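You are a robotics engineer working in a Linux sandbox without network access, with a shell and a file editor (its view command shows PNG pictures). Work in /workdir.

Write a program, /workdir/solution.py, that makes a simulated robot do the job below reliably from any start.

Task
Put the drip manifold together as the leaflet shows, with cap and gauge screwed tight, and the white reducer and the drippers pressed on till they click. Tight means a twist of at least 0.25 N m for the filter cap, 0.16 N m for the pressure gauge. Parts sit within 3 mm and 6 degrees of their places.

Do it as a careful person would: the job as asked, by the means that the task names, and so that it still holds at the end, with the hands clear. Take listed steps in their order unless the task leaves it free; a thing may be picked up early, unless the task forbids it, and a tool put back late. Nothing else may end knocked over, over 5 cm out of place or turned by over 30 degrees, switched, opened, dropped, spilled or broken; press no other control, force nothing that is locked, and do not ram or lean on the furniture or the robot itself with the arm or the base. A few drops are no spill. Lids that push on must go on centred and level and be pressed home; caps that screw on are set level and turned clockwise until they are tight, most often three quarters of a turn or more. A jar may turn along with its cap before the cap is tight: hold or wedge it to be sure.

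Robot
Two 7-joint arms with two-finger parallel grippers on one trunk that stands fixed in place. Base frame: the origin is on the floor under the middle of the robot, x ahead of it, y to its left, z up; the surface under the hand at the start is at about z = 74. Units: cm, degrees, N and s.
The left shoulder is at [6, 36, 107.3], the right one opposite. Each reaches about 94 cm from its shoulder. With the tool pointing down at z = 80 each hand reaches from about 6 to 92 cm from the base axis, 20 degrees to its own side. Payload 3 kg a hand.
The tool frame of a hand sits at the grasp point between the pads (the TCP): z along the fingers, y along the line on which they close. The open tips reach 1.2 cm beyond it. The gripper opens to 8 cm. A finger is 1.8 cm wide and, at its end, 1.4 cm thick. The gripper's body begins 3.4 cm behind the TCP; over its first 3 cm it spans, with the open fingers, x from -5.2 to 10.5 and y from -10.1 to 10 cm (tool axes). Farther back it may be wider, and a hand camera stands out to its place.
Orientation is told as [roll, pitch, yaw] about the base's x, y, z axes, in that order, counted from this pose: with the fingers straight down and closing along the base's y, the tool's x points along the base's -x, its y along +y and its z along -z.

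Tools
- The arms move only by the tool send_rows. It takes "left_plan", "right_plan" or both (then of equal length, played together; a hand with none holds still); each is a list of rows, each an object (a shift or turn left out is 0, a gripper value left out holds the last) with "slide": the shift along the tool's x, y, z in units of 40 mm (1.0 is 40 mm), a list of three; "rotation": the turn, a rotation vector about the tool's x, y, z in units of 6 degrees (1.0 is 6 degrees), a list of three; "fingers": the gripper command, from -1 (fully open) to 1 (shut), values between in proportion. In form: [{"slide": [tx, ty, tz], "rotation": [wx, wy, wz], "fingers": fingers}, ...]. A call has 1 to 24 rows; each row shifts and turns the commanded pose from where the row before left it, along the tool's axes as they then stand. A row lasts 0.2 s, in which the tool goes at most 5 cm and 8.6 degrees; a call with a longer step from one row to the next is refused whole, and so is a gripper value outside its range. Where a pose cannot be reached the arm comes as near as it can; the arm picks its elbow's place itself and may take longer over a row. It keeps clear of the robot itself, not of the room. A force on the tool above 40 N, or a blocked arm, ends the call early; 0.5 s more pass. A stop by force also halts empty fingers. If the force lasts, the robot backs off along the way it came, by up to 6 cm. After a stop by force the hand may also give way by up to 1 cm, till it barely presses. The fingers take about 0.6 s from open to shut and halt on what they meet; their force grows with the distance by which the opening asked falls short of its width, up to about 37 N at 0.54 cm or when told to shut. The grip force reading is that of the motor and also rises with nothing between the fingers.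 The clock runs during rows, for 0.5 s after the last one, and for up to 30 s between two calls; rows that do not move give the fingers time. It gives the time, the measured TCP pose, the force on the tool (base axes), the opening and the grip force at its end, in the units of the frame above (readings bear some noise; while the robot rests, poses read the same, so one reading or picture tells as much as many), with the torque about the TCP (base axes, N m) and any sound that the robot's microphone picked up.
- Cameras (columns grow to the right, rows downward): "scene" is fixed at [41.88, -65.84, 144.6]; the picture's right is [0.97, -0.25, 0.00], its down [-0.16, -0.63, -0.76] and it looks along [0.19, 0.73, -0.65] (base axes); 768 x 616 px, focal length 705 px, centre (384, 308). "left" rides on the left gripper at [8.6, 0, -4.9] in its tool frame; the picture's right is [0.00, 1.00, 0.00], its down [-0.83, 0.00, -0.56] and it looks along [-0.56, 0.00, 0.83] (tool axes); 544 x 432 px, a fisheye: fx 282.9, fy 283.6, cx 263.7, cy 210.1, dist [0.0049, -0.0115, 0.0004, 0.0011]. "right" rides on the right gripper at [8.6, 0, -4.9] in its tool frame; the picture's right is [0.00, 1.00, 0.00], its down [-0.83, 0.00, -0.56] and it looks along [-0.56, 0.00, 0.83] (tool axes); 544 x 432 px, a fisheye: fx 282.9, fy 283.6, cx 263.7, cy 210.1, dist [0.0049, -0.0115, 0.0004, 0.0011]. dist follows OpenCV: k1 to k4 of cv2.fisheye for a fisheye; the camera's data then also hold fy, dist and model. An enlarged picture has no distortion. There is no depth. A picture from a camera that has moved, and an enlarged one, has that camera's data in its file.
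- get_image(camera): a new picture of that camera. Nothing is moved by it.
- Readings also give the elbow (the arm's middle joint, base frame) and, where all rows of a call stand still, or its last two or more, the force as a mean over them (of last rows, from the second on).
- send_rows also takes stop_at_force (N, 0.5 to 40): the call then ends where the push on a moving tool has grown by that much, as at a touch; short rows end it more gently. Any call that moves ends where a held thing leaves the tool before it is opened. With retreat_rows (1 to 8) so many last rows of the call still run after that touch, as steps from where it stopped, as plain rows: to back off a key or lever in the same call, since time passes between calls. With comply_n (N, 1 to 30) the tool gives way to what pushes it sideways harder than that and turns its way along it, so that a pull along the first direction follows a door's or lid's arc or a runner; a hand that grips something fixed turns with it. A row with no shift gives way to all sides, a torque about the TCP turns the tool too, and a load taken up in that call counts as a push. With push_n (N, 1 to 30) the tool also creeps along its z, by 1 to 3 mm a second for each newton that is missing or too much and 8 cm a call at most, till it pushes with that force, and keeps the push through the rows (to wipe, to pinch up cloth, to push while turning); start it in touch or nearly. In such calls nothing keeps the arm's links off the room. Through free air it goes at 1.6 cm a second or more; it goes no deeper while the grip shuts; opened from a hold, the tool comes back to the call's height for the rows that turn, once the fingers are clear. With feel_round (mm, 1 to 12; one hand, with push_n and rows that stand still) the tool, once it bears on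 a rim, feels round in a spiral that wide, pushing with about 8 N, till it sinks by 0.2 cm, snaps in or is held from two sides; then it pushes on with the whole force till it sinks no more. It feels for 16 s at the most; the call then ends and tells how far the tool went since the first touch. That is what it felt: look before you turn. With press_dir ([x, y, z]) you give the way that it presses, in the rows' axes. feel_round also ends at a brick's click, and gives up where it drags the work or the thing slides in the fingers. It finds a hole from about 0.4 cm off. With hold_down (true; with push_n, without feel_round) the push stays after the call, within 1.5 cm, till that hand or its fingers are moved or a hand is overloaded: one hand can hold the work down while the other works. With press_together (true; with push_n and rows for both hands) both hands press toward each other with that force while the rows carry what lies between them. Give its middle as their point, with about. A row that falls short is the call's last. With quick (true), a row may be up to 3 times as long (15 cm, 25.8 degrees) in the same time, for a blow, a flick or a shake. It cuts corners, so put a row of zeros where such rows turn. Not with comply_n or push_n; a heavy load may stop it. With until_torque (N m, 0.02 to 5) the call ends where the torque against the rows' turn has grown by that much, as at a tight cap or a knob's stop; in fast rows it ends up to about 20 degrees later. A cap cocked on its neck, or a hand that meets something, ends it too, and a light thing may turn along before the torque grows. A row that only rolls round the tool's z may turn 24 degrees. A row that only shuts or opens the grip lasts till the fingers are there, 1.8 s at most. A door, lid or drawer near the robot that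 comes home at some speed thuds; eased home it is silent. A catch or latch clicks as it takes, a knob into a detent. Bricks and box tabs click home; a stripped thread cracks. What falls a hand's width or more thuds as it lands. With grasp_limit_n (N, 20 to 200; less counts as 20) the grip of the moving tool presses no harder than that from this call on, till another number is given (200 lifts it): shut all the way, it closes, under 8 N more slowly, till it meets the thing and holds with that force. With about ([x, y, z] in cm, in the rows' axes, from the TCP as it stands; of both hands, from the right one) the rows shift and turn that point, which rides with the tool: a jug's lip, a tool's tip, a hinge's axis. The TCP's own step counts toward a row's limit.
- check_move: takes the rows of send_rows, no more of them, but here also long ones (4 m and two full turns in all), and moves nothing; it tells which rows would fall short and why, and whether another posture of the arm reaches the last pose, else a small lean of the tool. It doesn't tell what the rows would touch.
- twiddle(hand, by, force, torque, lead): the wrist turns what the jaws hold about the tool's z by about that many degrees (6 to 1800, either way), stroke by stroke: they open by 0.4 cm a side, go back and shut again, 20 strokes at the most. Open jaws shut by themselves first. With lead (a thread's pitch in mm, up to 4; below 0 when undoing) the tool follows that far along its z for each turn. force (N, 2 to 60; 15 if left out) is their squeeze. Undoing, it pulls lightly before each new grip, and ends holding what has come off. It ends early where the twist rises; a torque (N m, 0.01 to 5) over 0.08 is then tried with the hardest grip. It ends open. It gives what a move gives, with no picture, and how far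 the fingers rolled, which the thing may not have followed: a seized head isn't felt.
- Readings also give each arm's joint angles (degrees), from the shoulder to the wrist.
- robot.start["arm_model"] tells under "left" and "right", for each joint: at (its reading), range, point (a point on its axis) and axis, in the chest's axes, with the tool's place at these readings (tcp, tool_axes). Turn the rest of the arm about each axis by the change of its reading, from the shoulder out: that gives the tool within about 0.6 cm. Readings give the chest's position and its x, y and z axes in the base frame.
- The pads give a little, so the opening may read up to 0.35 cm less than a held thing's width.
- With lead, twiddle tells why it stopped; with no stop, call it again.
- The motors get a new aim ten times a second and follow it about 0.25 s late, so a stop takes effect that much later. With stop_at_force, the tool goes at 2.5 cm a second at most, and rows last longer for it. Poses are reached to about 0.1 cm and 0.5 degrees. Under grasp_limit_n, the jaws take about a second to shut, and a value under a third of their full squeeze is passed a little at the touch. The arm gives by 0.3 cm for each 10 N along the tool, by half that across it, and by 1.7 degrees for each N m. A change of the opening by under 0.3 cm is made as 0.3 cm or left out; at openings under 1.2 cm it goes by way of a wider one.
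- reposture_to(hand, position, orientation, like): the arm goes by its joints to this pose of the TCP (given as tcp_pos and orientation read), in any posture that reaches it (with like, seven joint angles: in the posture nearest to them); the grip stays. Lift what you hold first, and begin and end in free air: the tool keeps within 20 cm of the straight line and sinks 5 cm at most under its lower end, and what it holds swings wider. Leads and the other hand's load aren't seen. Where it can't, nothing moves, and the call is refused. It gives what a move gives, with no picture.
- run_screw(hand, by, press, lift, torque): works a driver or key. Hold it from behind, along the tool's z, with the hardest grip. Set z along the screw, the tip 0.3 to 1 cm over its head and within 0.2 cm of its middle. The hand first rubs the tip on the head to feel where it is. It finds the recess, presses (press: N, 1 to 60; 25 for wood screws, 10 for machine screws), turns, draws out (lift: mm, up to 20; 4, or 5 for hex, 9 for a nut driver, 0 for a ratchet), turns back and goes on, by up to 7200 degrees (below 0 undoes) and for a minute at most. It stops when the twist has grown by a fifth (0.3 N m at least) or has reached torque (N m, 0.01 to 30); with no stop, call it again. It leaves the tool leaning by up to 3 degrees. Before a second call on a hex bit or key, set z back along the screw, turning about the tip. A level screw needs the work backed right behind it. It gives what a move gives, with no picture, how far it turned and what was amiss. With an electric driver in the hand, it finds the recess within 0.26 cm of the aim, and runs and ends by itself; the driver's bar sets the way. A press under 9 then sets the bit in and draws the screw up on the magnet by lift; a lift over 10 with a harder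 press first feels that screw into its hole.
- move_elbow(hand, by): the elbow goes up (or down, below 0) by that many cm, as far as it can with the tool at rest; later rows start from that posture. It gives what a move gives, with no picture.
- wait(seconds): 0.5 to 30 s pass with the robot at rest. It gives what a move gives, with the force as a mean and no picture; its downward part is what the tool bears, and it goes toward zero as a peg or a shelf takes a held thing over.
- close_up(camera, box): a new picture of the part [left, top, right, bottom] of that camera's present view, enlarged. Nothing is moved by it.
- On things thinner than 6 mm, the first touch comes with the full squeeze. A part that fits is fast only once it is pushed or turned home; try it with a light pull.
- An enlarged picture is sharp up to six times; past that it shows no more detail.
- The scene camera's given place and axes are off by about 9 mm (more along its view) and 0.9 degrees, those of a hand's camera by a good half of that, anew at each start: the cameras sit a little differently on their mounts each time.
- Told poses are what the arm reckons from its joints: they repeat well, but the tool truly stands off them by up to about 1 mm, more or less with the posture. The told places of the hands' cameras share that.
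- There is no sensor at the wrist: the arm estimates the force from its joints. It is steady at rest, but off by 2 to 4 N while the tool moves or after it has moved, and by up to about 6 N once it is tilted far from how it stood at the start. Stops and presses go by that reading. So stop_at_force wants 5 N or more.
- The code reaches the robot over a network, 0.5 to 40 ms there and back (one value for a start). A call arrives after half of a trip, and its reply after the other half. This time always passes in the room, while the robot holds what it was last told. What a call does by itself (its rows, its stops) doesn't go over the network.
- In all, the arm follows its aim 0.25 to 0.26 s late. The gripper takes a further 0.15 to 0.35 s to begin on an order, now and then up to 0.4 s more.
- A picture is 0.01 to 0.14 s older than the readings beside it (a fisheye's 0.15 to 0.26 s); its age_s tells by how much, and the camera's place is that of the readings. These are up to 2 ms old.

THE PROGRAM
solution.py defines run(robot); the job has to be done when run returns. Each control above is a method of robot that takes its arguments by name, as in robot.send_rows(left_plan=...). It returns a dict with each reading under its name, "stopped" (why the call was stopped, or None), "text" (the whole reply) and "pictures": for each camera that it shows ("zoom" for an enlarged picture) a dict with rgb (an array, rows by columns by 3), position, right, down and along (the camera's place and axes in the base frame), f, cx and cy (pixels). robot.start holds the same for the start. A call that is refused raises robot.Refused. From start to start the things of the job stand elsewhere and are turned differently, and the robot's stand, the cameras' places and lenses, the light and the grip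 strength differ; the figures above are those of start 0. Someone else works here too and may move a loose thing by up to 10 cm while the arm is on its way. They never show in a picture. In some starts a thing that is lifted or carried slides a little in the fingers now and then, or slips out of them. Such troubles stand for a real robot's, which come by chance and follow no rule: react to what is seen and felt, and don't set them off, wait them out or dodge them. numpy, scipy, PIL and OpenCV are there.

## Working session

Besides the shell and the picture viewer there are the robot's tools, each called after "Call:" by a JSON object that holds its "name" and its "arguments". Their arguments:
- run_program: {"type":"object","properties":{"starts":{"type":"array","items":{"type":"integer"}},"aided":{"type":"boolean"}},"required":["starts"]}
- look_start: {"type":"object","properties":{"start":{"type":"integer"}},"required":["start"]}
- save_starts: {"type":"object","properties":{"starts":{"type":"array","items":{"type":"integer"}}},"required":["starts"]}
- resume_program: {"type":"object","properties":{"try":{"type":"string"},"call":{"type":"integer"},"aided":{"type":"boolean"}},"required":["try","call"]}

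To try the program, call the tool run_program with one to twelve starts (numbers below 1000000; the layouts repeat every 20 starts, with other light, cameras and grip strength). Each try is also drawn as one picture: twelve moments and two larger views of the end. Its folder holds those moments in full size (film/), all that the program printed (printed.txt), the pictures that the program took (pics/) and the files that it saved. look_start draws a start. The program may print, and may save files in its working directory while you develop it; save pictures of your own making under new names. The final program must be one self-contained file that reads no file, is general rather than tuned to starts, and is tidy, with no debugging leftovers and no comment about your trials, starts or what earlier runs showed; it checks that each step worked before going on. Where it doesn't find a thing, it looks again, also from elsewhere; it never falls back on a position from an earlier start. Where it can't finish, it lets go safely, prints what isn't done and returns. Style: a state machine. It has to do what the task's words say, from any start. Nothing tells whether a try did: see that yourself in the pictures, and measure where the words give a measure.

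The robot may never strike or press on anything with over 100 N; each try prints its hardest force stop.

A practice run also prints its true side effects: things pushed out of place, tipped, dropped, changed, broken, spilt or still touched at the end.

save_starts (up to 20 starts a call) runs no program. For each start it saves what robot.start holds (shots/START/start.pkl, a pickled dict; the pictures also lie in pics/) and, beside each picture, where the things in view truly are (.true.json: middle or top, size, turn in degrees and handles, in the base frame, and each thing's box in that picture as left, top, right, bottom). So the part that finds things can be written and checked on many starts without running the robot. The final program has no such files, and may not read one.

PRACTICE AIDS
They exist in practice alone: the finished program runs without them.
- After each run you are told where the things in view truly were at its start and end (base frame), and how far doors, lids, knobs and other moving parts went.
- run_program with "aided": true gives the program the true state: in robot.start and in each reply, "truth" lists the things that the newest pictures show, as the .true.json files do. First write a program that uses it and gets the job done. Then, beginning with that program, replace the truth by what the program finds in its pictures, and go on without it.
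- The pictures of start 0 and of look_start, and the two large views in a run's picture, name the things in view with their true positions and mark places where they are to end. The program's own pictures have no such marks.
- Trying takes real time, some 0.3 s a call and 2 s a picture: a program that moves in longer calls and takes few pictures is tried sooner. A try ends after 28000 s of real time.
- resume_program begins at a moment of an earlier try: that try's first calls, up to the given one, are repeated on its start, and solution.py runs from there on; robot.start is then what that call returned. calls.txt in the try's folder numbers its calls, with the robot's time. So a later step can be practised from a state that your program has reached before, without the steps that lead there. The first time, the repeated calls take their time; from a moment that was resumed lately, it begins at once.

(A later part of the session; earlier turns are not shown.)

```bash
cd /workdir && cat src/70_job.py
```

```text
# ---------------------------------------------------------------- the job

SURVEY_POSES = [((56, 17, 108), 0, 12), ((52, 42, 106), 0, 18), ((73, 40, 106), -25, 0)]
NOOKS = [(8, -3), (7, 12), (6, 25), (3, -22), (-1, -9), (-9, 6), (18, -24), (14, 38), (-14, -34), (-16, 44)]
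SETBACKS_PER_STEP = 12
THREAD = 1080.0


class Progress:
    """How the present step has gone so far."""

    def __init__(self):
        self.setbacks, self.moves, self.retries = 0.0, 0, 0
        self.errand, self.turned, self.felt, self.sighting = None, 0.0, False, None


class Job:
    """The state machine: each state is the method of its name, and gives the next state."""

    def __init__(self, robot):
        self.rig, self.bench = Rig(robot), Bench(step.kind for step in STEPS)
        self.steps, self.progress = list(STEPS), Progress()
        self.views, self.judged = [], []
        self.seats, self.grasp, self.hand, self.seat = [], None, None, None
        self.troubles = (Trouble, robot.Refused)
        for hand in self.rig.hands:
            hand.gain = colour_gain(View(robot.start["pictures"][hand.name], hand))
            self.views.append(self.rig.view(hand, robot.start["pictures"][hand.name]))

    @property
    def step(self):
        return self.steps[0]

    def run(self):
        state = State.SURVEY
        while state is not State.DONE:
            try:
                log('==', state.name, self.step.kind.name if self.steps else '')  #DEV
                state = getattr(self, state.name.lower())()
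            except self.troubles as trouble:
                print("trouble in %s: %s" % (state.name, trouble))
                self.progress.setbacks += 1
                state = State.RECOVER
            if self.progress.setbacks > SETBACKS_PER_STEP and state is not State.DONE:
                state = State.FINISH

    # ---- getting about

    def obstacles(self, hand):
        return self.bench.solids() + hand.other.solids(1.0)

    def travel(self, hand, goal, width=None):
        """Go round what is in the way; the fingers go to the width meanwhile, if there is room for that."""
        solids, wider = self.obstacles(hand), max(hand.width, width or 0)
        roomy = width and min(hand_room(pose, wider, solids) for pose in (hand.order, goal)) > 1
        if width and not roomy and width < hand.width:
            self.rig.grip(hand, width)
        goals = plan_route(hand, goal, wider if roomy else hand.width, solids)
        if not goals:
            hand.mishaps.append(goal)
            raise Trouble("the %s hand has no free way" % hand.name)
        self.rig.move(hand, *goals, width=width if roomy else None)
        if width and abs(hand.width - width) > 0.35:
            self.rig.grip(hand, width)

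    def park(self, hand):
        if gap_between(hand.pose, hand.park)[0] > 1:
            self.travel(hand, hand.park, None if hand.load else 8.0)
        self.rig.untwist(hand)

    def take_over(self, hand):
        """This hand works next; the other one keeps out of its way."""
        self.hand, self.bench.manifold = hand, hand.manifold or self.bench.manifold
        self.park(hand.other)

    # ---- finding things

    def survey(self):
        """Look at the whole table with both hands."""
        if self.bench.manifold:
            for hand in self.rig.hands:
                self.park(hand)
        shift = (-3.0, 2.0, 1.5) * np.array(self.progress.setbacks % 3)
        for place, yaw, tilt in SURVEY_POSES:
            self.move_both(place + shift, yaw, tilt)
            self.views += [self.rig.look(hand) for hand in self.rig.hands]
        self.move_both(self.rig.left.park.p)
        return State.MAP if all(hand.manifold for hand in self.rig.hands) else State.CALIBRATE

    def move_both(self, place, yaw=0.0, tilt=0.0):
        """High over the table, bring the left hand to this pose and the right one to its mirror image."""
        goals = {hand: Frame(np.multiply(place, (1, hand.side, 1)), aim(yaw * hand.side, tilt))
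                 for hand in self.rig.hands}
        stopped = self.rig.send({hand: hand.through([goal]) + [goal] * 3 for hand, goal in goals.items()}, width=8.0)
        if stopped:
            raise Trouble(stopped)

    def calibrate(self):
        """Find the manifold; its sockets then tell each hand where its camera sits and where the manifold is."""
        likeness, manifold = max((match_sockets(view, (70, -5), (20, 34), range(-16, 17, 4), 0.2)
                                  for view in self.views), key=lambda found: found[0])
        log('manifold %.2f' % likeness, manifold.p)  #DEV
        if likeness < 0.45:
            raise Trouble("the manifold is not in sight")
        self.bench.manifold = manifold
        self.bench.find_slabs(self.views)
        for hand in self.rig.hands:
            self.take_over(hand)
            marks, target, solids = [], manifold(SOCKET_TOP * EZ), self.obstacles(hand)
            for swerve, tilt in ((-60, 5), (0, 18), (60, 5)):
                poses = (facing(target, hand.bearing(target) + swerve * (1 - k / 40), tilt - k, 24 + k / 2)
                         for k in range(int(self.progress.setbacks), 40))
                for pose in poses:
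                    if hand.reaches(pose, 1.5) and pose.p[2] > TABLE + 17 and hand_room(pose, 8.0, solids) > 2.5:
                        self.travel(hand, pose)
                        marks += socket_marks(self.rig.zoom(hand, manifold(corners((-5, -7, 5), (5, 7, 6)))), manifold)
                        self.views += [self.rig.look(hand)] if swerve else []
                        break
            if len(marks) < 10:
                raise Trouble("the sockets don't show clearly")
            mount, manifold, _ = solve_mount(marks, [], manifold)
            pads = pad_marks([view for view in self.views if view.hand is hand], mount)
            mount, manifold, misfit = solve_mount(marks, pads, manifold)
            log('calibrated', len(marks), len(pads), manifold.p, mount.p, round(misfit, 3))  #DEV
            if misfit > 0.03:
                raise Trouble("the views of the sockets don't agree")
            hand.mount, hand.manifold = mount, manifold
        self.bench.find_slabs(self.views)
        return State.MAP

    def map(self):
        self.bench.find_loose(self.views)
        self.bench.loose = [part for part in self.bench.loose if part.support]
        self.views = []
        return State.CHOOSE

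    def search(self):
        """Look closely into the nooks in which the survey may miss a part."""
        kind = self.step.kind
        self.bench.fallen.add(kind)
        for x, y in NOOKS:
            spot = self.bench.manifold((x, y, 1))
            hand = max(self.rig.hands, key=lambda hand: hand.slack(Frame(spot, aim())))
            self.take_over(hand)
            points = spot + corners((-2, -4, 0), (2, 4, 0.5))
            for pose in itertools.islice(plan_viewpoints(hand, spot, points, self.obstacles(hand)), 1):
                self.travel(hand, pose, 8.0)
                self.bench.find_loose([self.rig.look(hand)], (spot[:2], (18, 18)))
            if self.bench.of_kind(kind):
                return State.CHOOSE
        self.progress.setbacks += 3
        self.lose(kind, "is not to be found")

    def choose(self):
        """Settle which part is taken next, by which hand and how."""
        if not self.steps:
            return State.FINISH
        if not self.bench.of_kind(self.step.kind):
            return State.SEARCH
        self.seats = plan_seats(self.rig.hands, self.step, self.bench.solids())
        parts = self.bench.of_kind(self.step.kind) if self.seats else []
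        early = next(filter(None, map(self.early_grasp, self.bench.loose)), None)
        self.grasp = early or self.plan(self.rig.hands, parts) or self.make_room(parts)
        log('chosen', self.grasp)  #DEV
        return State.LOOK

    def plan(self, hands, parts, former=None):
        seats = self.seats if all(part.kind is self.step.kind for part in parts) else []
        return plan_grasp(hands, parts, seats, self.bench, 8 + 4 * self.progress.moves, former)

    def early_grasp(self, part):
        """A grasp by which to move the part now, if the parts that may be fitted before it would shut it in."""
        steps = self.steps[:max(i for i, step in enumerate(self.steps) if step.kind is part.kind)]
        added = [solid for step in steps for solid in step.kind.solids(Frame(self.bench.manifold(step.place)))]
        judged = any(np.linalg.norm(part.frame.p - spot) < 1.0 for spot in self.judged)
        if judged or part.kind is SEAL or room(part.frame.p, added, 14) > 13:
            return None
        self.judged.append(part.frame.p)
        later = plan_move(self.rig.hands, part, self.bench.fixed() + added)
        if later and later.cost < 7:
            return None
        now = plan_move(self.rig.hands, part, self.bench.solids(part), later if later and later.cost > 12 else None)
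        return now if now and (not later or later.cost > min(12, now.cost + 2)) else None

    def make_room(self, parts):
        """A grasp on a neighbour that keeps the hands from the parts, or from their place."""
        spots = [part.frame.p for part in parts] or [self.bench.manifold(self.step.place)]
        gaps = {part: min(np.linalg.norm(part.frame.p - spot) for spot in spots)
                for part in self.bench.loose if part not in parts and not on_post(part)}
        for part in sorted(gaps, key=gaps.get):
            grasp = gaps[part] < 12 and plan_move(self.rig.hands, part, self.bench.solids(part))
            if grasp:
                return grasp
        self.progress.setbacks += 3
        raise Trouble("no hand can get at the %s" % self.step.kind.name)

    def look(self):
        """See the chosen part and what lies round it from close by, and plan the grasp anew."""
        hand, known = self.grasp.hand, self.grasp.part
        kind, views, found = known.kind, [], []
        self.take_over(hand)
        poses = plan_viewpoints(hand, known.frame.p, known.frame(kind.skin[::7]),
                                self.bench.solids(known) + hand.other.solids(1.0), tool_yaw(self.grasp.pose))
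        for pose in itertools.islice(poses, 3):
            self.travel(hand, pose, 8.0)
            views.append(self.rig.look(hand))
            self.bench.find_loose(views, (known.frame.p[:2], (14, 14)))
            found = [part for part in self.bench.of_kind(kind) if part.support]
            if found:
                break
            self.bench.fallen.add(kind)
        if not found:
            self.lose(kind, "is no longer where it was")
        part = min(found, key=lambda part: np.linalg.norm(part.frame.p - known.frame.p))
        self.bench.refit_rack(views[-1])
        self.sharpen(hand, part)
        if np.linalg.norm(part.frame.p - known.frame.p) > 1.0:
            self.progress.setbacks += 0.25
            return State.CHOOSE
        self.grasp = self.plan([hand], [part], self.grasp)
        log('planned', self.grasp)  #DEV
        if not self.grasp:
            raise Trouble("the %s hand can't get at the %s" % (hand.name, kind.name))
        return State.PICK

    def sharpen(self, hand, part):
        """Correct the part's frame from an enlarged picture; False if the part should show but doesn't."""
        view = self.rig.zoom(hand, part.kind.box(part.frame, 0.9), self.bench.solids(part))
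        if view.shows(part.frame(part.kind.skin)).mean() < 0.45:
            log('hidden')  #DEV
            return True
        support, frame = locate_resting(part.kind, part.frame, [view], 0.2, (0.3, 0.2, 0.12, 0.08, 0.05), 0.5)
        log('sharpen %.2f' % support, frame.p - part.frame.p, 'turn %.1f' % angle_between(frame.axis, part.frame.axis), frame.p, frame.axis)  #DEV
        if support < 0.33 or np.linalg.norm(frame.p - part.frame.p) > 0.6:
            return False
        part.frame = frame
        return True

    # ---- handling a part

    def pick(self):
        """Take the part, and make sure by the opening that the fingers hold it as planned."""
        rig, grasp = self.rig, self.grasp
        hand, part, before = grasp.hand, grasp.part, grasp.part.frame
        self.travel(hand, grasp.pose.moved(HOVER * EZ), grasp.width)
        if not self.sharpen(hand, part):
            self.progress.setbacks += 0.5
            return State.LOOK
        turned = turn(EZ, heading(part.frame.axis) - heading(before.axis) if abs(before.axis[2]) < 0.9 else 0)
        pose = Frame((*part.frame.p[:2], before.p[2]) + turned @ (grasp.pose.p - before.p), turned @ grasp.pose.R)
        if on_post(part):
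            pose.p[2] = TABLE + SEAL.rests[0].height + SEAL.grips.handle
        rig.move(hand, pose.moved((HOVER - 0.6) * EZ))
        if rig.feel(hand, pose, force=7, step=0.5) > 0.3:
            hand.mishaps.append(pose)
            raise Trouble("the fingers met something on the way to the %s" % part.kind.name)
        if grasp.then is State.SET_DOWN and part.kind is not SEAL and hand.width > 2:
            rig.narrow(hand)
        rig.shut(hand)
        held = (hand.pose if part.kind is SEAL else straddle(part, hand.pose)[0]).inverse() @ part.frame
        if on_post(part):
            narrowest, widest, held.p[2] = 1.6, 3.0, 1.05
            self.strip_seal(hand, pose)
        elif part.kind is SEAL:
            narrowest, widest, held.p[1] = 0.3, 1.0, math.copysign(SEAL_WALL, held.p[1])
        elif grasp.then is State.SET_DOWN:
            narrowest, widest = 0.3, grasp.span + 0.4
        else:
            thick = part.kind.thickness(part.kind.grips.handle) if grasp.then is State.HAND_OVER else grasp.span
            narrowest, widest = max(0.3, thick - 0.45), thick + 0.3
        if not narrowest < hand.width < widest:
            hand.mishaps.append(pose)
            rig.release(hand, grasp.width)
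            self.bench.astray = True
            raise Trouble("the fingers missed the %s" % part.kind.name)
        hand.load, hand.held, self.seat, self.progress.errand = part, held, grasp.seat, grasp.then
        self.bench.loose.remove(part)
        rig.move(hand, pose.moved(HOVER * EZ), step=1.2)
        return grasp.then

    def strip_seal(self, hand, pose):
        """Draw the pinched seal slowly up till the fingertips are just over the boss of its post; there it folds."""
        for over in (0.08, 0.12, 0.3):
            goal = Frame((*pose.p[:2], TABLE + BOSS_TOP + FINGERTIP + over), pose.R)
            self.rig.send({hand: hand.through([goal], 0.15) + [goal] * 4}, free=False)
            self.rig.wait(0.7)
            log('strip', hand)  #DEV
            if hand.width < 3.0:
                break

    def set_down(self):
        """Put the load where there is room for a better grasp."""
        hand = self.hand
        part, picker = hand.load, None
        if part.kind is self.step.kind and self.seats:
            fitter = min(self.seats, key=lambda seat: seat.cost).hand
            picker = fitter if part.kind is SEAL or (hand.pose @ hand.held).axis[2] > 0.9 else fitter.other
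< truncated lines 298-322 >
...open_width(giver.load.kind) + 0.6
        seats = [seat for seat in self.seats
                 if seat.hand is taker and -seat.tilt - tilt_of(giver.held) > NARROWEST_V - 4]
        if not seats:
            return State.SET_DOWN
        self.seat = min(seats, key=lambda seat: seat.cost)
        meeting, axes = plan_meeting(giver, self.seat.tilt, self.bench.solids())
        self.travel(giver, meeting)

        def taking(back):
            frame = giver.pose @ giver.held
            along = swing(axes @ usual_hold(kind, self.seat.tilt).axis, frame.axis) @ axes
            return Frame(frame((0, 0, kind.grips.hold)), along).slid((0, 0, -back))

        self.travel(taker, taking(6 + kind.ends[1]), width)
        rig.move(taker, taking(2.5 + kind.ends[1]), step=2.5)
        rig.check_load(giver)
        expected, seen = giver.held, self.see_load(giver, taker)
        if not seen:
            raise Trouble("the %s doesn't show to the other hand" % kind.name)
        giver.held = seen
        gap = hand_room(taking(0), width, giver.solids())
        log('gap between hands %.2f' % gap)  #DEV
        if angle_between(seen.axis, expected.axis) > 7 or gap < -0.2:
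            self.progress.setbacks += 0.5
            rig.move(taker, taker.pose.slid((0, 0, -6)), step=2.5)
            self.park(taker)
            return State.HAND_OVER if angle_between(seen.axis, expected.axis) > 7 else State.SET_DOWN
        rig.move(taker, taking(2.4), step=1.5)
        if rig.feel(taker, taking(0), force=7, step=0.5) > 0.35:
            raise Trouble("the hands met before the %s was between the fingers" % kind.name)
        frame = giver.pose @ giver.held
        rig.shut(taker)
        if not holds_for_fitting(taker, kind):
            rig.grip(taker, width)
            rig.check_load(giver)
            raise Trouble("the other hand missed the %s" % kind.name)
        taker.load, taker.held, giver.load = part, taker.pose.inverse() @ frame, None
        taker.held.p[1], self.progress.errand = 0, State.BRING
        rig.grip(giver, giver.width + 2.2)
        rig.move(giver, giver.pose.slid((0, 0, -8)), step=2)
        self.take_over(taker)
        return State.BRING

    def bring(self):
        """Set the part on its place, till it bears; if it meets a rim, try a little along the camera's view."""
        rig, hand, step = self.rig, self.hand, self.step
        for farther in (0.0, 0.25, -0.25):
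            seat = self.seat = plan_seat(hand, step, hand.held, self.bench.solids()) or self.seat
            self.travel(hand, seat_pose(hand, step, hand.held, seat.yaws[0], step.entry + APPROACH))
            seen = self.see_load(hand, hand) or hand.held
            shift, tilt = np.linalg.norm(seen.p - hand.held.p), angle_between(seen.axis, hand.held.axis)
            slid = shift > 0.2 or tilt > (7 if step.kind is CAP else 3)
            hand.held = seen if slid else blend(hand.held, seen, 0.5)
            held, rig.sounds, self.progress.turned = hand.held.moved(farther * EX), "", 0.0
            rig.move(hand, *(seat_pose(hand, step, held, seat.yaws[0], step.entry + over) for over in (1, 0)), step=1)
            lowest = step.touch - (0.0 if step.then is State.LAY else 0.4)
            rig.feel(hand, seat_pose(hand, step, held, seat.yaws[0], lowest), step=0.35)
            height = self.height(hand)
            log('bears at %.2f' % height)  #DEV
            if height < step.touch + 0.35:
                hand.held = held
                return step.then
            rig.move(hand, hand.pose.moved((step.entry + APPROACH - height) * EZ), step=1)
        raise Trouble("the %s doesn't go onto its place" % step.kind.name)

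    def height(self, hand):
        """How high the held part is above its place."""
        return (hand.pose(hand.held.p) - hand.manifold(self.step.place))[2]

    # ---- fastening a part

    def let_go(self):
        self.rig.release(self.hand, open_width(self.step.kind))
        return State.CHECK

    def lay(self):
        """Let the seal fall round the filter and the neck."""
        self.hand.load = None
        self.rig.grip(self.hand, open_width(SEAL))
        self.rig.wait(0.6)
        return State.CHECK

    def level(self):
        """Take a seal that hangs askew lightly across, lift it off the neck, and let it down level."""
        rig, hand = self.rig, self.hand
        self.progress.setbacks += 2
        poses = plan_levelling(hand, self.step, self.progress.sighting, self.bench.solids())
        if not poses:
            raise Trouble("the hand can't get at the seal")
        hanging, home = poses
        self.travel(hand, hanging.moved(HOVER * EZ), 6.2)
        rig.feel(hand, hanging)
        rig.grip(hand, 4.7)
        rig.move(hand, home.moved(2.3 * EZ), step=0.3)
        rig.feel(hand, home.moved(0.9 * EZ), step=0.25)
        rig.release(hand, 6.2)
        return State.CHECK

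    def screw(self):
        """Turn the part clockwise, stroke by stroke, till it resists with well over the twist asked.

        The grip is so light that it slips before the thread can strip.
        """
        hand, step, progress = self.hand, self.step, self.progress
        resists = tight = False
        while not tight and progress.turned < 3 * THREAD:
            if hand.yaw(hand.pose) < self.seat.yaws[-1] + 25:
                self.grip_anew(0)
            before, due = hand.yaw(hand.pose), THREAD - progress.turned
            if resists:
                resists, twist = False, self.twist()
                tight = twist > 1.25 * step.torque
                if tight:
                    print("the %s resists with %.2f N m" % (step.kind.name, twist))
            else:
                stopped = self.roll(max(self.seat.yaws[-1], before - max(due + 10, 30)), self.height(hand) - 0.25,
                                    due - 100, free=False, until_torque=0.15 + 1.5 * step.torque)
                resists = bool(stopped) or before - hand.yaw(hand.pose) > due
                log('stroke %.0f total %.0f' % (before - hand.yaw(hand.pose), progress.turned + before - hand.yaw(hand.pose)), hand, (stopped or '')[:70])  #DEV
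            progress.turned += max(10, before - hand.yaw(hand.pose))
        self.rig.release(hand, open_width(step.kind))
        return State.CHECK if tight and progress.turned > 270 else State.UNSCREW

    def twist(self):
        """The twist with which the part resists: the mean of a few tries, each against the eased hand's reading."""
        hand, twists = self.hand, []
        for _ in range(4):
            self.roll(hand.yaw(hand.pose) - 5.5, self.height(hand), free=False)
            straining = hand.moment[2]
            self.rig.send({hand: [hand.pose] * 3}, free=False)
            twists.append(straining - hand.moment[2])
        log('twists', np.array(twists), np.mean(twists).round(2), hand)  #DEV
        return np.mean(twists)

    def roll(self, goal, height, quick=math.inf, **options):
        """Turn the hand about the axis of the part's place to this yaw; so many degrees of it may go quickly."""
        hand = self.hand
        yaws = [hand.yaw(hand.pose)]
        straight = np.allclose([*hand.held.p[:2], *hand.held.axis[:2]], 0)
        while abs(goal - yaws[-1]) > 0.1:
            left, done = abs(goal - yaws[-1]), abs(yaws[-1] - yaws[0])
            sweep = min(left, 20 if straight and 5 < done < quick and left > 24 else 7.5)
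            yaws.append(yaws[-1] + math.copysign(sweep, goal - yaws[-1]))
        poses = [seat_pose(hand, self.step, hand.held, yaw, height) for yaw in yaws + yaws[-1:] * 2]
        return self.rig.send({hand: hand.path(hand.order, poses[0]) + poses[1:]}, **options)

    def grip_anew(self, end):
        """Let go of the part on its thread, and take it again at this end of the hand's sweep."""
        hand, step = self.hand, self.step
        self.rig.release(hand, open_width(step.kind))
        hand.held = usual_hold(step.kind, min(HOLD_TILTS, key=lambda tilt: abs(tilt - self.seat.tilt)))
        self.seat = plan_seat(hand, step, hand.held, self.bench.solids()) or self.seat
        self.roll(self.seat.yaws[end], step.touch * np.clip(1 - self.progress.turned / THREAD, 0, 1))
        self.rig.shut(hand)
        if not holds_for_fitting(hand, step.kind):
            self.rig.release(hand, open_width(step.kind))
            self.lose(step.kind, "is not on its thread")

    def unscrew(self):
        """Take off a part that has jammed or doesn't bite, so that it can be set on afresh."""
        hand, step, progress = self.hand, self.step, self.progress
        progress.setbacks += 3
        progress.turned = min(progress.turned, THREAD)
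        while progress.turned > -45:
            self.grip_anew(-1)
            self.rig.shut(hand, 200)
            self.roll(self.seat.yaws[0], self.height(hand) + 0.1, free=False)
            progress.turned -= self.seat.yaws[0] - self.seat.yaws[-1]
        if self.rig.feel(hand, hand.pose.moved(step.entry * EZ), force=8) > 0.3:
            progress.turned = THREAD / 2
            self.rig.release(hand, open_width(step.kind))
            return State.UNSCREW
        hand.load = Part(step.kind, hand.pose @ hand.held)
        self.rig.shut(hand)
        return State.BRING

    def press(self):
        """Push the part down, a little harder each time, till it clicks; with no click, a light pull has to tell."""
        rig, hand = self.rig, self.hand
        rig.shut(hand, 200)
        start, idle, then = hand.order, hand.force[2], State.CHECK
        for depth in np.arange(0.7, 2.3, 0.25):
            stopped = rig.send({hand: hand.through([start.moved(-depth * EZ)], 0.5)}, free=False)
            log('press %.1f height %.2f' % (depth, self.height(hand)), hand, stopped or '')  #DEV
            if "snap" in rig.sounds or stopped or hand.force[2] - idle > 30:
                break
        if "snap" not in rig.sounds:
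            rig.send({hand: [hand.pose]}, free=False)
            if rig.feel(hand, hand.pose.moved(0.6 * EZ), step=0.15) < 0.35:
                print("the %s did not click" % self.step.kind.name)
                self.progress.setbacks += 2
                rig.feel(hand, start, step=0.2)
                then = State.REGRIP
        rig.release(hand, open_width(self.step.kind))
        return then

    def check(self):
        """See that the part sits in its place."""
        rig, hand, step = self.rig, self.hand, self.step
        home, solids = Frame(hand.manifold(step.place)), self.bench.solids()
        rig.move(hand, hand.pose.moved(max(4.0, step.kind.ends[1] + 2) * EZ), step=1.8)
        others = plan_viewpoints(hand, home.p, home(step.kind.skin[::7]), self.obstacles(hand))
        views = []
        for pose in itertools.chain([None], itertools.islice(others, 1)):
            if pose:
                self.travel(hand, pose, 8.0)
            views.append(rig.zoom(hand, step.kind.box(home, 2.5 if step.kind is SEAL else 1.2), solids))
            support, frame = find_on_seat(step.kind, home, views)
            shift, lean = np.linalg.norm(frame.p - home.p), angle_between(frame.axis, EZ)
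            log('check %.2f' % support, frame.p - home.p, 'lean %.1f' % lean)  #DEV
            seen = support > 0.55 and shift < (0.4 if step.kind is FILTER else 0.3) and lean < 6
            if seen or self.progress.felt:
                self.bench.fitted.append(Part(step.kind, home))
                self.steps.pop(0)
                self.progress = Progress()
                return State.CHOOSE
        if step.kind is not SEAL:
            return State.REGRIP
        if support < 0.5:
            self.lose(SEAL, "is not round the neck")
        self.progress.sighting = frame
        return State.LEVEL

    def regrip(self):
        """Take hold afresh of a part that isn't surely fast on its place, and fasten it once more."""
        rig, hand, step = self.rig, self.hand, self.step
        hold = usual_hold(step.kind, self.seat.tilt)
        pose = seat_pose(hand, step, hold, self.seat.yaws[0], 0.0)
        self.travel(hand, pose.moved((step.kind.ends[1] + 2.5) * EZ), open_width(step.kind))
        rig.feel(hand, pose)
        rig.shut(hand)
        if not holds_for_fitting(hand, step.kind):
            rig.release(hand, open_width(step.kind))
            self.lose(step.kind, "is not on its place")
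        hand.load, hand.held, self.progress.felt = Part(step.kind, pose @ hold), hold, True
        return step.then

    # ---- when things go wrong, and the end

    def lose(self, kind, how):
        self.bench.fallen.add(kind)
        self.bench.astray = True
        raise Trouble("the %s %s" % (kind.name, how))

    def withdraw(self):
        """Find out what the hands still hold, and bring them clear, the empty one first."""
        for hand in self.rig.hands:
            hand.order = hand.pose
            if hand.load:
                self.rig.shut(hand)
            if hand.load and hand.width < EMPTY:
                self.bench.fallen.add(hand.load.kind)
                self.bench.astray, hand.load = True, None
        for hand in sorted(self.rig.hands, key=lambda hand: hand.load is not None):
            if self.bench.manifold and gap_between(hand.pose, hand.park)[0] > 1:
                near = np.linalg.norm(hand.pose.p - hand.other.pose.p) < 15
                self.rig.send({hand: hand.through([hand.pose.moved(-6 * hand.pose.axis if near else HOVER * EZ)], 1.5)})
                self.park(hand)

    def recover(self):
        """Begin the errand anew if a hand still has its part; look afresh if something has fallen or strayed."""
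        self.withdraw()
        self.progress.felt = False
        for hand in self.rig.hands:
            if hand.load:
                self.take_over(hand)
                errand, self.progress.retries = self.progress.errand, self.progress.retries + 1
                return errand if self.progress.retries % 3 else State.SET_DOWN
        if self.bench.astray or not all(hand.manifold for hand in self.rig.hands):
            self.bench.astray = False
            return State.SURVEY
        return State.CHOOSE

    def put_away(self):
        for hand in self.rig.hands:
            if hand.load:
                self.take_over(hand)
                self.set_down()

    def stand_back(self):
        if all(not hand.load and gap_between(hand.pose, hand.park)[0] < 1 for hand in self.rig.hands):
            self.move_both((50, 19, 107), 0, 15)

    def finish(self):
        """Leave the hands empty and clear, and tell what isn't done."""
        for action in (self.withdraw, self.put_away, self.put_away, self.withdraw, self.stand_back):
            try:
                action()
            except self.troubles as trouble:
                print("trouble in FINISH:", trouble)
        left = ", ".join(step.kind.name for step in self.steps)
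        print("Not fitted: " + left if left else "The manifold is put together.")
        return State.DONE


def run(robot):
    Job(robot).run()
```

```bash
cd /workdir && sed -n 295,325p src/70_job.py && cat src/60_plan.py
```

```text
        if part.kind is self.step.kind and self.seats:
            fitter = min(self.seats, key=lambda seat: seat.cost).hand
            picker = fitter if part.kind is SEAL or (hand.pose @ hand.held).axis[2] > 0.9 else fitter.other
        width = 6.2 if part.kind is SEAL and hand.width > 1.0 else min(8.0, max(1.6, hand.width + 1.5))
        pose = plan_set_down(hand, hand.pose.R, width, self.obstacles(hand), picker)
        if not pose:
            raise Trouble("there is no room to set the %s down" % part.kind.name)
        self.travel(hand, pose.moved(1.5 * EZ))
        self.rig.feel(hand, pose.moved(-0.03 * EZ), step=0.35)
        part.frame = hand.pose @ hand.held
        self.rig.release(hand, width)
        self.bench.loose.append(part)
        self.progress.moves += part.kind is self.step.kind
        self.progress.setbacks += 0.5
        self.rig.move(hand, hand.pose.moved((HOVER + 1) * EZ), step=1.5)
        return State.CHOOSE

    def see_load(self, holder, viewer):
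        """How the part lies in the holder's fingers by now, or None if it doesn't show."""
        view = self.rig.zoom(viewer, holder.load.kind.box(holder.pose @ holder.held, 1.2))
        support, held = find_in_hand(holder, view.screened(viewer.fingers()))
        log('in hand' if holder is viewer else 'by taker', '%.2f' % support, held.p - holder.held.p, 'turn %.1f' % angle_between(held.axis, holder.held.axis), held.p, held.axis)  #DEV
        return held if support > 0.4 else None

    def hand_over(self):
        """The other hand looks at the part and takes it along its axis; if it has turned, the hands meet anew."""
        rig, giver, taker = self.rig, self.hand, self.hand.other
        part, kind, width = giver.load, giver.load.kind, open_width(giver.load.kind) + 0.6
        seats = [seat for seat in self.seats
                 if seat.hand is taker and -seat.tilt - tilt_of(giver.held) > NARROWEST_V - 4]
        if not seats:
# ---------------------------------------------------------------- the leaflet's steps, and planning

State = enum.Enum("State", "SURVEY CALIBRATE MAP SEARCH CHOOSE LOOK PICK SET_DOWN HAND_OVER BRING "
                           "LET_GO LAY LEVEL SCREW UNSCREW PRESS CHECK REGRIP RECOVER FINISH DONE")

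# place: of the fitted part's middle, in the manifold's frame; entry and touch: the heights above it at which
# the part is still free and at which it first bears; then: the state that fastens it; torque: what is tight.
Step = namedtuple("Step", "kind place entry touch then torque", defaults=[0.0])
STEPS = [Step(FILTER, (0, HOUSING_Y, 7.0), 4.6, 0.0, State.LET_GO),
         Step(SEAL, (0, HOUSING_Y, 6.65), 4.6, 3.7, State.LAY),
         Step(CAP, (0, HOUSING_Y, 8.8), 3.6, 0.6, State.SCREW, 0.25),
         Step(GAUGE, (0, STUD_Y, 7.0), 1.6, 0.6, State.SCREW, 0.16),
         Step(REDUCER, (0, NIPPLE_Y, 8.5), 2.5, 0.17, State.PRESS),
         *(Step(kind, SOCKETS[socket] + 0.65 * EZ, 1.9, 0.2, State.PRESS) for kind, socket in
           ((RED, 0), (RED, 4), (GREEN, 2), (GREEN, 3), (YELLOW, 1), (YELLOW, 5)))]

HOVER = 3.5
APPROACH = 2.5
HOLD_TILTS = (0, -8, -16, -24, 8, 16, 24)
MEETING = (48.0, 0.0)
NARROWEST_V = 83.0
SEAL_WALL = 2.14
GOOD_GRASP, IMPOSSIBLE = 5.0, 60.0
DICE = np.random.default_rng(0)
Seat = namedtuple("Seat", "cost hand tilt yaws")
Grasp = namedtuple("Grasp", "cost hand part pose width span then seat x", defaults=[None, None])


def cheapest(options, judge):
    """The best of (cost, ...) options; judge gives one with its full cost, which is no lower, or None."""
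    best = None
    for option in sorted(options, key=lambda option: option[0]):
        if best and option[0] >= best[0]:
            break
        judged = judge(option)
        if judged and (not best or judged[0] < best[0]):
            best = judged
    return best


def crowding(gap):
    """A cost for having little room."""
    return 1 / min(gap, 0.8) - 1 / 0.8


def usual_hold(kind, tilt):
    """The part's frame in the tool's, when it is held for fitting."""
    if kind is SEAL:
        return Frame((0, SEAL_WALL, kind.grips.hold), aim(0, tilt)).inverse()
    return Frame((0, 0, kind.grips.hold), aim(0, tilt)).inverse()


def tilt_of(held):
    """0 for a part that is held from its outlet end, -90 crosswise, -180 from its inlet end."""
    return (math.degrees(math.atan2(held.axis[0], -held.axis[2])) + 270) % 360 - 270


def seat_pose(hand, step, held, yaw, height):
    """The tool pose that holds the part upright, this high above its place."""
    axes = swing(aim(yaw) @ held.axis, EZ) @ aim(yaw)
    return Frame(hand.manifold(step.place) + height * EZ - axes @ held.p, axes)


def open_width(kind):
    """An opening that frees a fitted part."""
    return 1.6 if kind is SEAL else 2 * max(r for r, _, high in kind.drums if high > kind.grips.hold - 1.2) + 0.8


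def holds_for_fitting(hand, kind):
    return -0.45 < hand.width - (open_width(kind) - 0.8) < 0.3


def plan_seat(hand, step, held, solids):
    """The yaw at which the hand can fit the part; for screwing, the longest clockwise run of yaws."""
    middle = hand.bearing(hand.manifold(step.place)) - 45 * hand.side
    lowest = step.entry if step.then is State.LAY else 0.0
    costs = {}
    for yaw in middle + np.arange(140, -141, -10):
        low, high = (seat_pose(hand, step, held, yaw, height) for height in (lowest, step.entry + APPROACH))
        if hand.reaches(low) and hand.reaches(high):
            gap = hand_room(low, open_width(step.kind), solids, ample=0.8)
            if gap > 0.1:
                costs[yaw] = hand.strain(low) + crowding(gap) + abs(yaw - middle - 30 * hand.side) / 150
    tilt = tilt_of(held)
    if step.then is State.SCREW:
        good = [yaw for yaw in costs if costs[yaw] < 5]
        runs = [[yaw for _, yaw in run] for _, run in
                itertools.groupby(enumerate(good), lambda item: round(item[1] - middle + 10 * item[0]))]
        seats = [Seat(abs(tilt) / 4 + np.mean([costs[yaw] for yaw in run]) + 30 / len(run), hand, tilt, run)
                 for run in runs if len(run) > 4]
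    else:
        seats = [Seat(abs(tilt) / 4 + cost, hand, tilt, [yaw]) for yaw, cost in costs.items()]
    return min(seats, key=lambda seat: seat.cost, default=None)


def plan_seats(hands, step, solids):
    seats = [plan_seat(hand, step, usual_hold(step.kind, tilt), solids) for hand in hands for tilt in HOLD_TILTS]
    return [seat for seat in seats if seat]


def plan_levelling(hand, step, seen, solids):
    """The hand's poses across a seal that hangs askew: as it hangs, and when it is level at its place."""
    options = []
    for yaw, tilt in itertools.product(range(0, 360, 10), HOLD_TILTS):
        hold = Frame(R=aim(yaw, tilt)).slid((0, 0, -0.65))
        poses = [Frame(seen.p, swing(EZ, seen.axis)) @ hold, Frame(hand.manifold(step.place)) @ hold]
        tried = [poses[0], poses[0].moved(HOVER * EZ), poses[1].moved(0.9 * EZ)]
        if all(hand.reaches(pose) and hand_room(pose, 6.2, solids) > 0.05 for pose in tried):
            leaning = sum(angle_between(pose.axis, -EZ) ** 2 for pose in poses) / 200
            options.append((leaning + 20 * abs(poses[0].R[2, 1]) + hand.strain(poses[0]), poses))
    return min(options, key=lambda option: option[0], default=(0, None))[1]


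def on_post(part):
    return part.kind is SEAL and part.frame.p[2] > TABLE + 1.9 and abs(part.frame.axis[2]) > 0.97


def fitting_grasps(part, seat):
    """For a part that stands or leans: the hand that fits it takes it as it will hold it there."""
    axis, hold = part.frame.axis, usual_hold(part.kind, seat.tilt).inverse()
    if axis[2] < (0.97 if part.kind is SEAL else 0.5) or on_post(part):
        return
    for yaw in range(0, 360, 15) if axis[2] > 0.97 else heading(axis) + np.array([0, 180]):
        pose = Frame(part.frame.p, swing(EZ, axis) @ turn(EZ, yaw)) @ hold
        yield Grasp(seat.cost + angle_between(axis, EZ) / 20, seat.hand, part, pose, 0, 0, State.BRING, seat)


def passing_grasps(part, seat):
    """For a part that lies or stands on its head: the other hand takes it by its inlet end."""
    axis = part.frame.axis
    if part.kind is SEAL or axis[2] > 0.4:
        return
    yaws = range(0, 360, 15) if axis[2] < -0.97 else [heading(axis)]
    for yaw, tilt in itertools.product(yaws, (0, 15, 30, 42) if axis[2] < -0.4 else (0, -12, 12)):
        pose = Frame(part.frame((0, 0, part.kind.grips.handle - (axis[2] > -0.4) * abs(tilt) / 50)), aim(yaw, tilt))
        opening = -seat.tilt - tilt_of(pose.inverse() @ part.frame)
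        if opening > NARROWEST_V:
            cost = seat.cost + abs(tilt) / (15 if axis[2] < -0.4 else 5) + abs(opening - 90) / 20
            yield Grasp(cost, seat.hand.other, part, pose, 0, 0, State.HAND_OVER, seat)


def seal_grasps(part, hand):
    """To move the seal: across it while it is on its post, else by its wall."""
    up = swing(EZ, part.frame.axis * np.sign(part.frame.axis[2]))
    for yaw in range(0, 360, 15):
        out = up @ turn(EZ, yaw) @ EY
        ways = [(0, (0, 0, SEAL.grips.handle), aim(yaw))] if on_post(part) else [
            (abs(tilt) / 8 + 8 * max(0, -out[2]), SEAL_WALL * out + SEAL.grips.hold * EZ, aim(yaw + flip, tilt))
            for flip in (0, 180) for tilt in (0, -15, 15, -28)]
        for cost, offset, axes in ways:
            yield Grasp(cost, hand, part, Frame(part.frame.p + offset, axes), 0, 0, State.SET_DOWN)


def straddle(part, pose):
    """The pose shifted so that the part is midway between the fingers, and the part's width there."""
    q = pose.local(part.frame(part.kind.skin))
    between = q[(abs(q[:, 0]) < 0.95) & (q[:, 2] < 2.5), 1]
    if not len(between):
        return pose, 0.0
    return pose.slid((0, (between.max() + between.min()) / 2, 0)), np.ptp(between)


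def off_ground(part, pose, width, clear):
    """The pose drawn back till the fingertips clear what the part rests on."""
    ground = part.frame(part.kind.skin)[:, 2].min()
    ground = ground if ground > TABLE + 0.6 and not on_post(part) else TABLE
    back = max(0, ground + clear - pose(finger_skin(round(width, 1)))[:, 2].min()) / -pose.axis[2]
    return pose.slid((0, 0, -back))


def judge_grasp(grasp, solids):
    """The grasp with its opening and its full cost; None if it can't be made."""
    hand, part, pose = grasp.hand, grasp.part, grasp.pose
    if hand.overreach(pose) or hand.overreach(pose.moved(HOVER * EZ)):
        return None
    if part.kind is SEAL and not on_post(part):
        span, widths, clear = 0.6, (1.6, 1.25), 0.05
    else:
        (pose, span), clear, solids = straddle(part, pose), 0.2, solids + part.solids()
        widths = [width for width in span + np.array([2.0, 1.3, 0.85, 0.6]) if 1.2 < width < 8]
    judged = []
    for width in widths:
        raised = off_ground(part, pose, width, clear)
        gap = hand_room(raised, width, solids, ample=0.8)
        if gap > 0.1:
            cost = grasp.cost + crowding(gap) + hand.strain(raised) - 0.05 * (width - widths[0])
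            judged.append(grasp._replace(cost=cost, pose=raised, width=width, span=span))
    return min(judged, key=lambda grasp: grasp.cost, default=None)


def free_grasp(hand, part, solids, x):
    """Any hold that serves to move the part; its cost is over IMPOSSIBLE if it can't be made.

    x holds the tool's yaw, tilt and lean, its shifts along its x, y and z, and the opening to spare.
    """
    yaw, tilt, lean, along, aside, back, spare = x
    kind, standing = part.kind, abs(part.frame.axis[2]) > 0.97
    ends = part.frame(np.outer(kind.ends, EZ))
    spot = ends[ends[:, 2].argmax()] - 0.8 * EZ if standing else part.frame((0, 0, kind.grips.waist))
    pose, span = straddle(part, Frame(spot + turn(EZ, yaw) @ (along, 0, 0), aim(yaw, tilt, lean)))
    width = float(np.clip(span + spare + 2 * abs(aside), 1.25, 8))
    pose = off_ground(part, pose.slid((0, aside, -back)), width, 0.2)
    axis = pose.local(np.linspace(*ends, 30))
    edge = abs(axis[:, 0]).min()
    depth = axis[abs(axis[:, 0]) < edge + 0.4, 2].min() + 0.6 * standing
    skew = math.degrees(math.asin(min(1, abs(part.frame.axis @ pose.R[:, 1]))))
    gap = hand_room(pose, width, solids + part.solids(), ample=0.8)
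    for closing in (span, (span + width) / 2):
        gap = room(pose(finger_skin(round(closing, 1))), solids, gap)
    cost = np.interp(skew, (0, 25, 45, 57, 70, 90), (0, 2.5, 4, 7, 3.5, 2)) + abs(tilt) / 10 + abs(lean) / 4
    cost += abs(along) + 1.5 * abs(aside) + 6 * edge + 6 * max(0, depth - 0.5)
    cost += crowding(max(gap, 0.1)) + hand.strain(pose)
    excess = np.maximum(0, [4 * (0.1 - gap), 4 * (edge - 0.45), 4 * (depth - 1.15), 0.3 - span,
                            span + 2 * abs(aside) + 0.3 - width, hand.overreach(pose, 0.6)]).sum()
    cost = IMPOSSIBLE + 100 * excess + cost / 10 if excess else cost
    return Grasp(cost, hand, part, pose, width, span, State.SET_DOWN, x=x)


def plan_move(hands, part, solids, former=None):
    """The best grasp by which to move the part, or None: a plain one or the former one, else one searched for."""
    if part.kind is SEAL:
        return cheapest([grasp for hand in hands for grasp in seal_grasps(part, hand)],
                        lambda grasp: judge_grasp(grasp, solids))
    solids = [solid for solid in solids if solid.distance(part.frame.p) < 20]
    slacks = {hand: hand.slack(Frame(part.frame.p, aim())) for hand in hands}
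    hands = [hand for hand in hands if slacks[hand] > min(2, max(slacks.values()) - 3)]
    tried = [free_grasp(hand, part, solids, (yaw, 0, 0, 0, 0, 0, spare)) for hand in hands
             for yaw in heading(part.frame.axis) + np.arange(0, 360, 15) for spare in (1.4, 0.7)]
    enough = GOOD_GRASP
    if former and former.x is not None:
        tried.append(free_grasp(former.hand, part, solids, former.x))
        enough = max(enough, former.cost + 2)
    best = min(tried, key=lambda grasp: grasp.cost)
    for sector, fair in ((120, 13), (30, 21), (20, IMPOSSIBLE)):
        for hand, twist in itertools.product(hands, range(-195, 165, sector)):
            if best.cost < enough:
                return best
            yaw = hand.bearing(part.frame.p) - 45 * hand.side + twist
            bounds = [(yaw, yaw + sector), (-30, 55), (-22, 22), (-2.3, 2.3), (-3, 3), (0, 1), (0.5, 2)]
            x = differential_evolution(lambda x: free_grasp(hand, part, solids, x).cost, bounds, popsize=7,
                                       maxiter=36, seed=DICE, polish=False, tol=0, recombination=0.9).x
            best = min(best, free_grasp(hand, part, solids, x), key=lambda grasp: grasp.cost)
        enough = max(enough, fair)
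    return best if best.cost < IMPOSSIBLE else None


def plan_grasp(hands, parts, seats, bench, detour, former=None):
    """The best way to take one of the parts toward a seat: straight, passed on, or, at a cost, moved first."""
    solids = {part: bench.solids(part) for part in parts}
    options = [grasp for part in parts for seat in seats
               for grasp in (*fitting_grasps(part, seat), *passing_grasps(part, seat)) if grasp.hand in hands]
    direct = cheapest(options, lambda grasp: judge_grasp(grasp, solids[grasp.part]))
    detour += min((seat.cost for seat in seats), default=0)
    if direct and direct.cost < detour:
        return direct
    moved = min(filter(None, (plan_move(hands, part, solids[part], former) for part in parts)),
                key=lambda grasp: grasp.cost, default=None)
    return direct if not moved or direct and direct.cost < moved.cost + detour else moved


def plan_set_down(hand, axes, width, solids, picker):
    """A pose that sets the load down in the open, turned so that the picker, and best both hands, can take it.

    Of the rests that it is near to, it gets the most usual one.
    """
    kind, held = hand.load.kind, hand.held
    axis = axes @ held.axis
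    rise = math.degrees(math.asin(np.clip(axis[2], -1, 1)))
    rises = [rest.rise for rest in kind.rests + kind.tumbles] + [-90] * (kind in (SEAL, FILTER))
    rise = min(rises, key=lambda other: max(55, abs(other - rise)))
    rested = Frame(R=swing(axis, turn(EZ, heading(axis)) @ turn(EY, -rise) @ EX) @ axes)
    lying = abs(rise) < 80

    def judge(option):
        cost, spot, share, yaw = option
        level = turn(EZ, yaw - heading(axis)) @ blend(Frame(R=axes), rested, share).R
        depth = min((hand.load_skin() @ level[2]).min(), (finger_skin(round(width, 1)) @ level[2]).min() - 0.08)
        pose = Frame((*(spot - level @ held.p)[:2], TABLE - depth), level)
        if hand.reaches(pose, 3) and hand_room(pose, width, solids) > 0.5:
            for taker in (hand, hand.other):
                taken = Frame(spot, aim(yaw if lying else taker.bearing(spot)))
                cost += (20 if taker is picker else 2) * (taker.strain(taken) > 1 or not taker.reaches(taken))
            return cost + hand.strain(pose) + gap_between(Frame(R=level), Frame(R=hand.pose.R))[1] / 200, pose

    spots = level_grid((53, 0), (9, 30), 3.0, TABLE + 1).reshape(-1, 3)
    gaps = np.min([solid.distance(spots) for solid in solids], axis=0)
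    costs = 2 * np.maximum(0, 10 - gaps) + np.linalg.norm(spots - hand.pose.p, axis=1) / 12
    costs += np.maximum(0, abs(spots[:, 1] - (10 * picker.side if picker else 0)) - 16) / 3
    options = [(costs[i] + 20 * (1 - share) + lying * abs(yaw) / 60, spots[i], share, yaw)
               for i in np.argsort(costs)[:10] if gaps[i] > 4.5
               for share in (1, 0.75, 0.5, 0.25, 0) for yaw in range(-180, 180, 15)]
    best = cheapest(options, judge)


def plan_meeting(giver, tilt, solids):
    """The giver's pose and the taker's axes for passing the load on, the two hands in a V."""
    kind = giver.load.kind
    half = -(tilt + tilt_of(giver.held)) / 2
    axes = aim(90 * giver.side, -half)
    for z in np.arange(TABLE + 7, TABLE + 30):
        pose = Frame((*MEETING, z), aim(-90 * giver.side, -half))
        taking = Frame((pose @ giver.held)((0, 0, kind.grips.hold)), axes)
        if min(hand_room(pose, 6.0, solids, giver.load_skin()), hand_room(taking, 6.0, solids)) > 2.5:
            break
    return pose, axes


def plan_route(hand, goal, width, solids):
    """Poses that lead clear of the solids to the goal, no higher than need be; None if there is no way."""
    start, load = hand.order, hand.load_skin()
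    need = min(2.0 if hand.load else 1.2, min(hand_room(pose, width, solids, load) for pose in (start, goal)) - 0.1)

    def lifted(pose, z, back):
        via = Frame((*pose.p[:2], max(z, pose.p[2])), pose.R)
        inward = unit((hand.shoulder - pose.p) * (1, 1, 0))
        via = via.moved(back * inward)
        return via.moved(inward * np.clip(min(2.0, hand.slack(pose)) - hand.slack(via), 0, 10) * 1.1)

    low = min(start.p[2], goal.p[2])
    ways = [(rise + 1.5 * back + 3 * early, rise, back, early) for rise in (0, 2, 4, 6, 9, 12, 16, 22, 28)
            for back in (0, 6, 14) for early in range(3 if back else 1)]
    for _, rise, back, early in sorted(ways):
        z = low + rise
        vias = [lifted(start, z, 0), lifted(start, z, back), lifted(goal, z, back), lifted(goal, z, 0), goal]
        vias = vias[:3] + vias[4:] if early == 1 else vias[1:] if early == 2 else vias
        goals = []
        for via in vias:
            if max(gap_between(via, goals[-1] if goals else start)) > 0.3 or via is goal:
                goals.append(via)
        poses = hand.through(goals, 1.5, 7.5)
        if all(hand.reaches(pose, 0.3) or max(gap_between(pose, start)) < 8 for pose in poses[::2]):
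            if all(hand_room(pose, width, solids, load, need + 0.1) > need for pose in poses):
                return goals
    return None


def plan_viewpoints(hand, target, points, solids, yaw=None):
    """Poses from which the hand's camera sees the points best, from different sides."""
    bearing, scored = hand.bearing(target), []
    for swerve, tilt, distance in itertools.product(range(-120, 121, 30), (15, 32, 0, -15), (20, 25, 31)):
        pose = facing(target, bearing + swerve, tilt, distance)
        if hand.reaches(pose, 2) and pose.p[2] > TABLE + 9:
            hidden = 1 - in_sight(pose(hand.mount.p), points, solids).mean()
            turning = abs(wrap(bearing + swerve - (bearing if yaw is None else yaw)))
            scored.append((12 * hidden + abs(tilt - 15) / 20 + distance / 8 + turning / 120 + hand.strain(pose), pose))
    chosen = []
    for _, pose in sorted(scored, key=lambda item: item[0]):
        eye = pose(CAMERA.p)
        if all(np.linalg.norm(eye - other(CAMERA.p)) > 9 for other in chosen) and hand_room(pose, 8.0, solids) > 2:
            chosen.append(pose)
            yield pose
```

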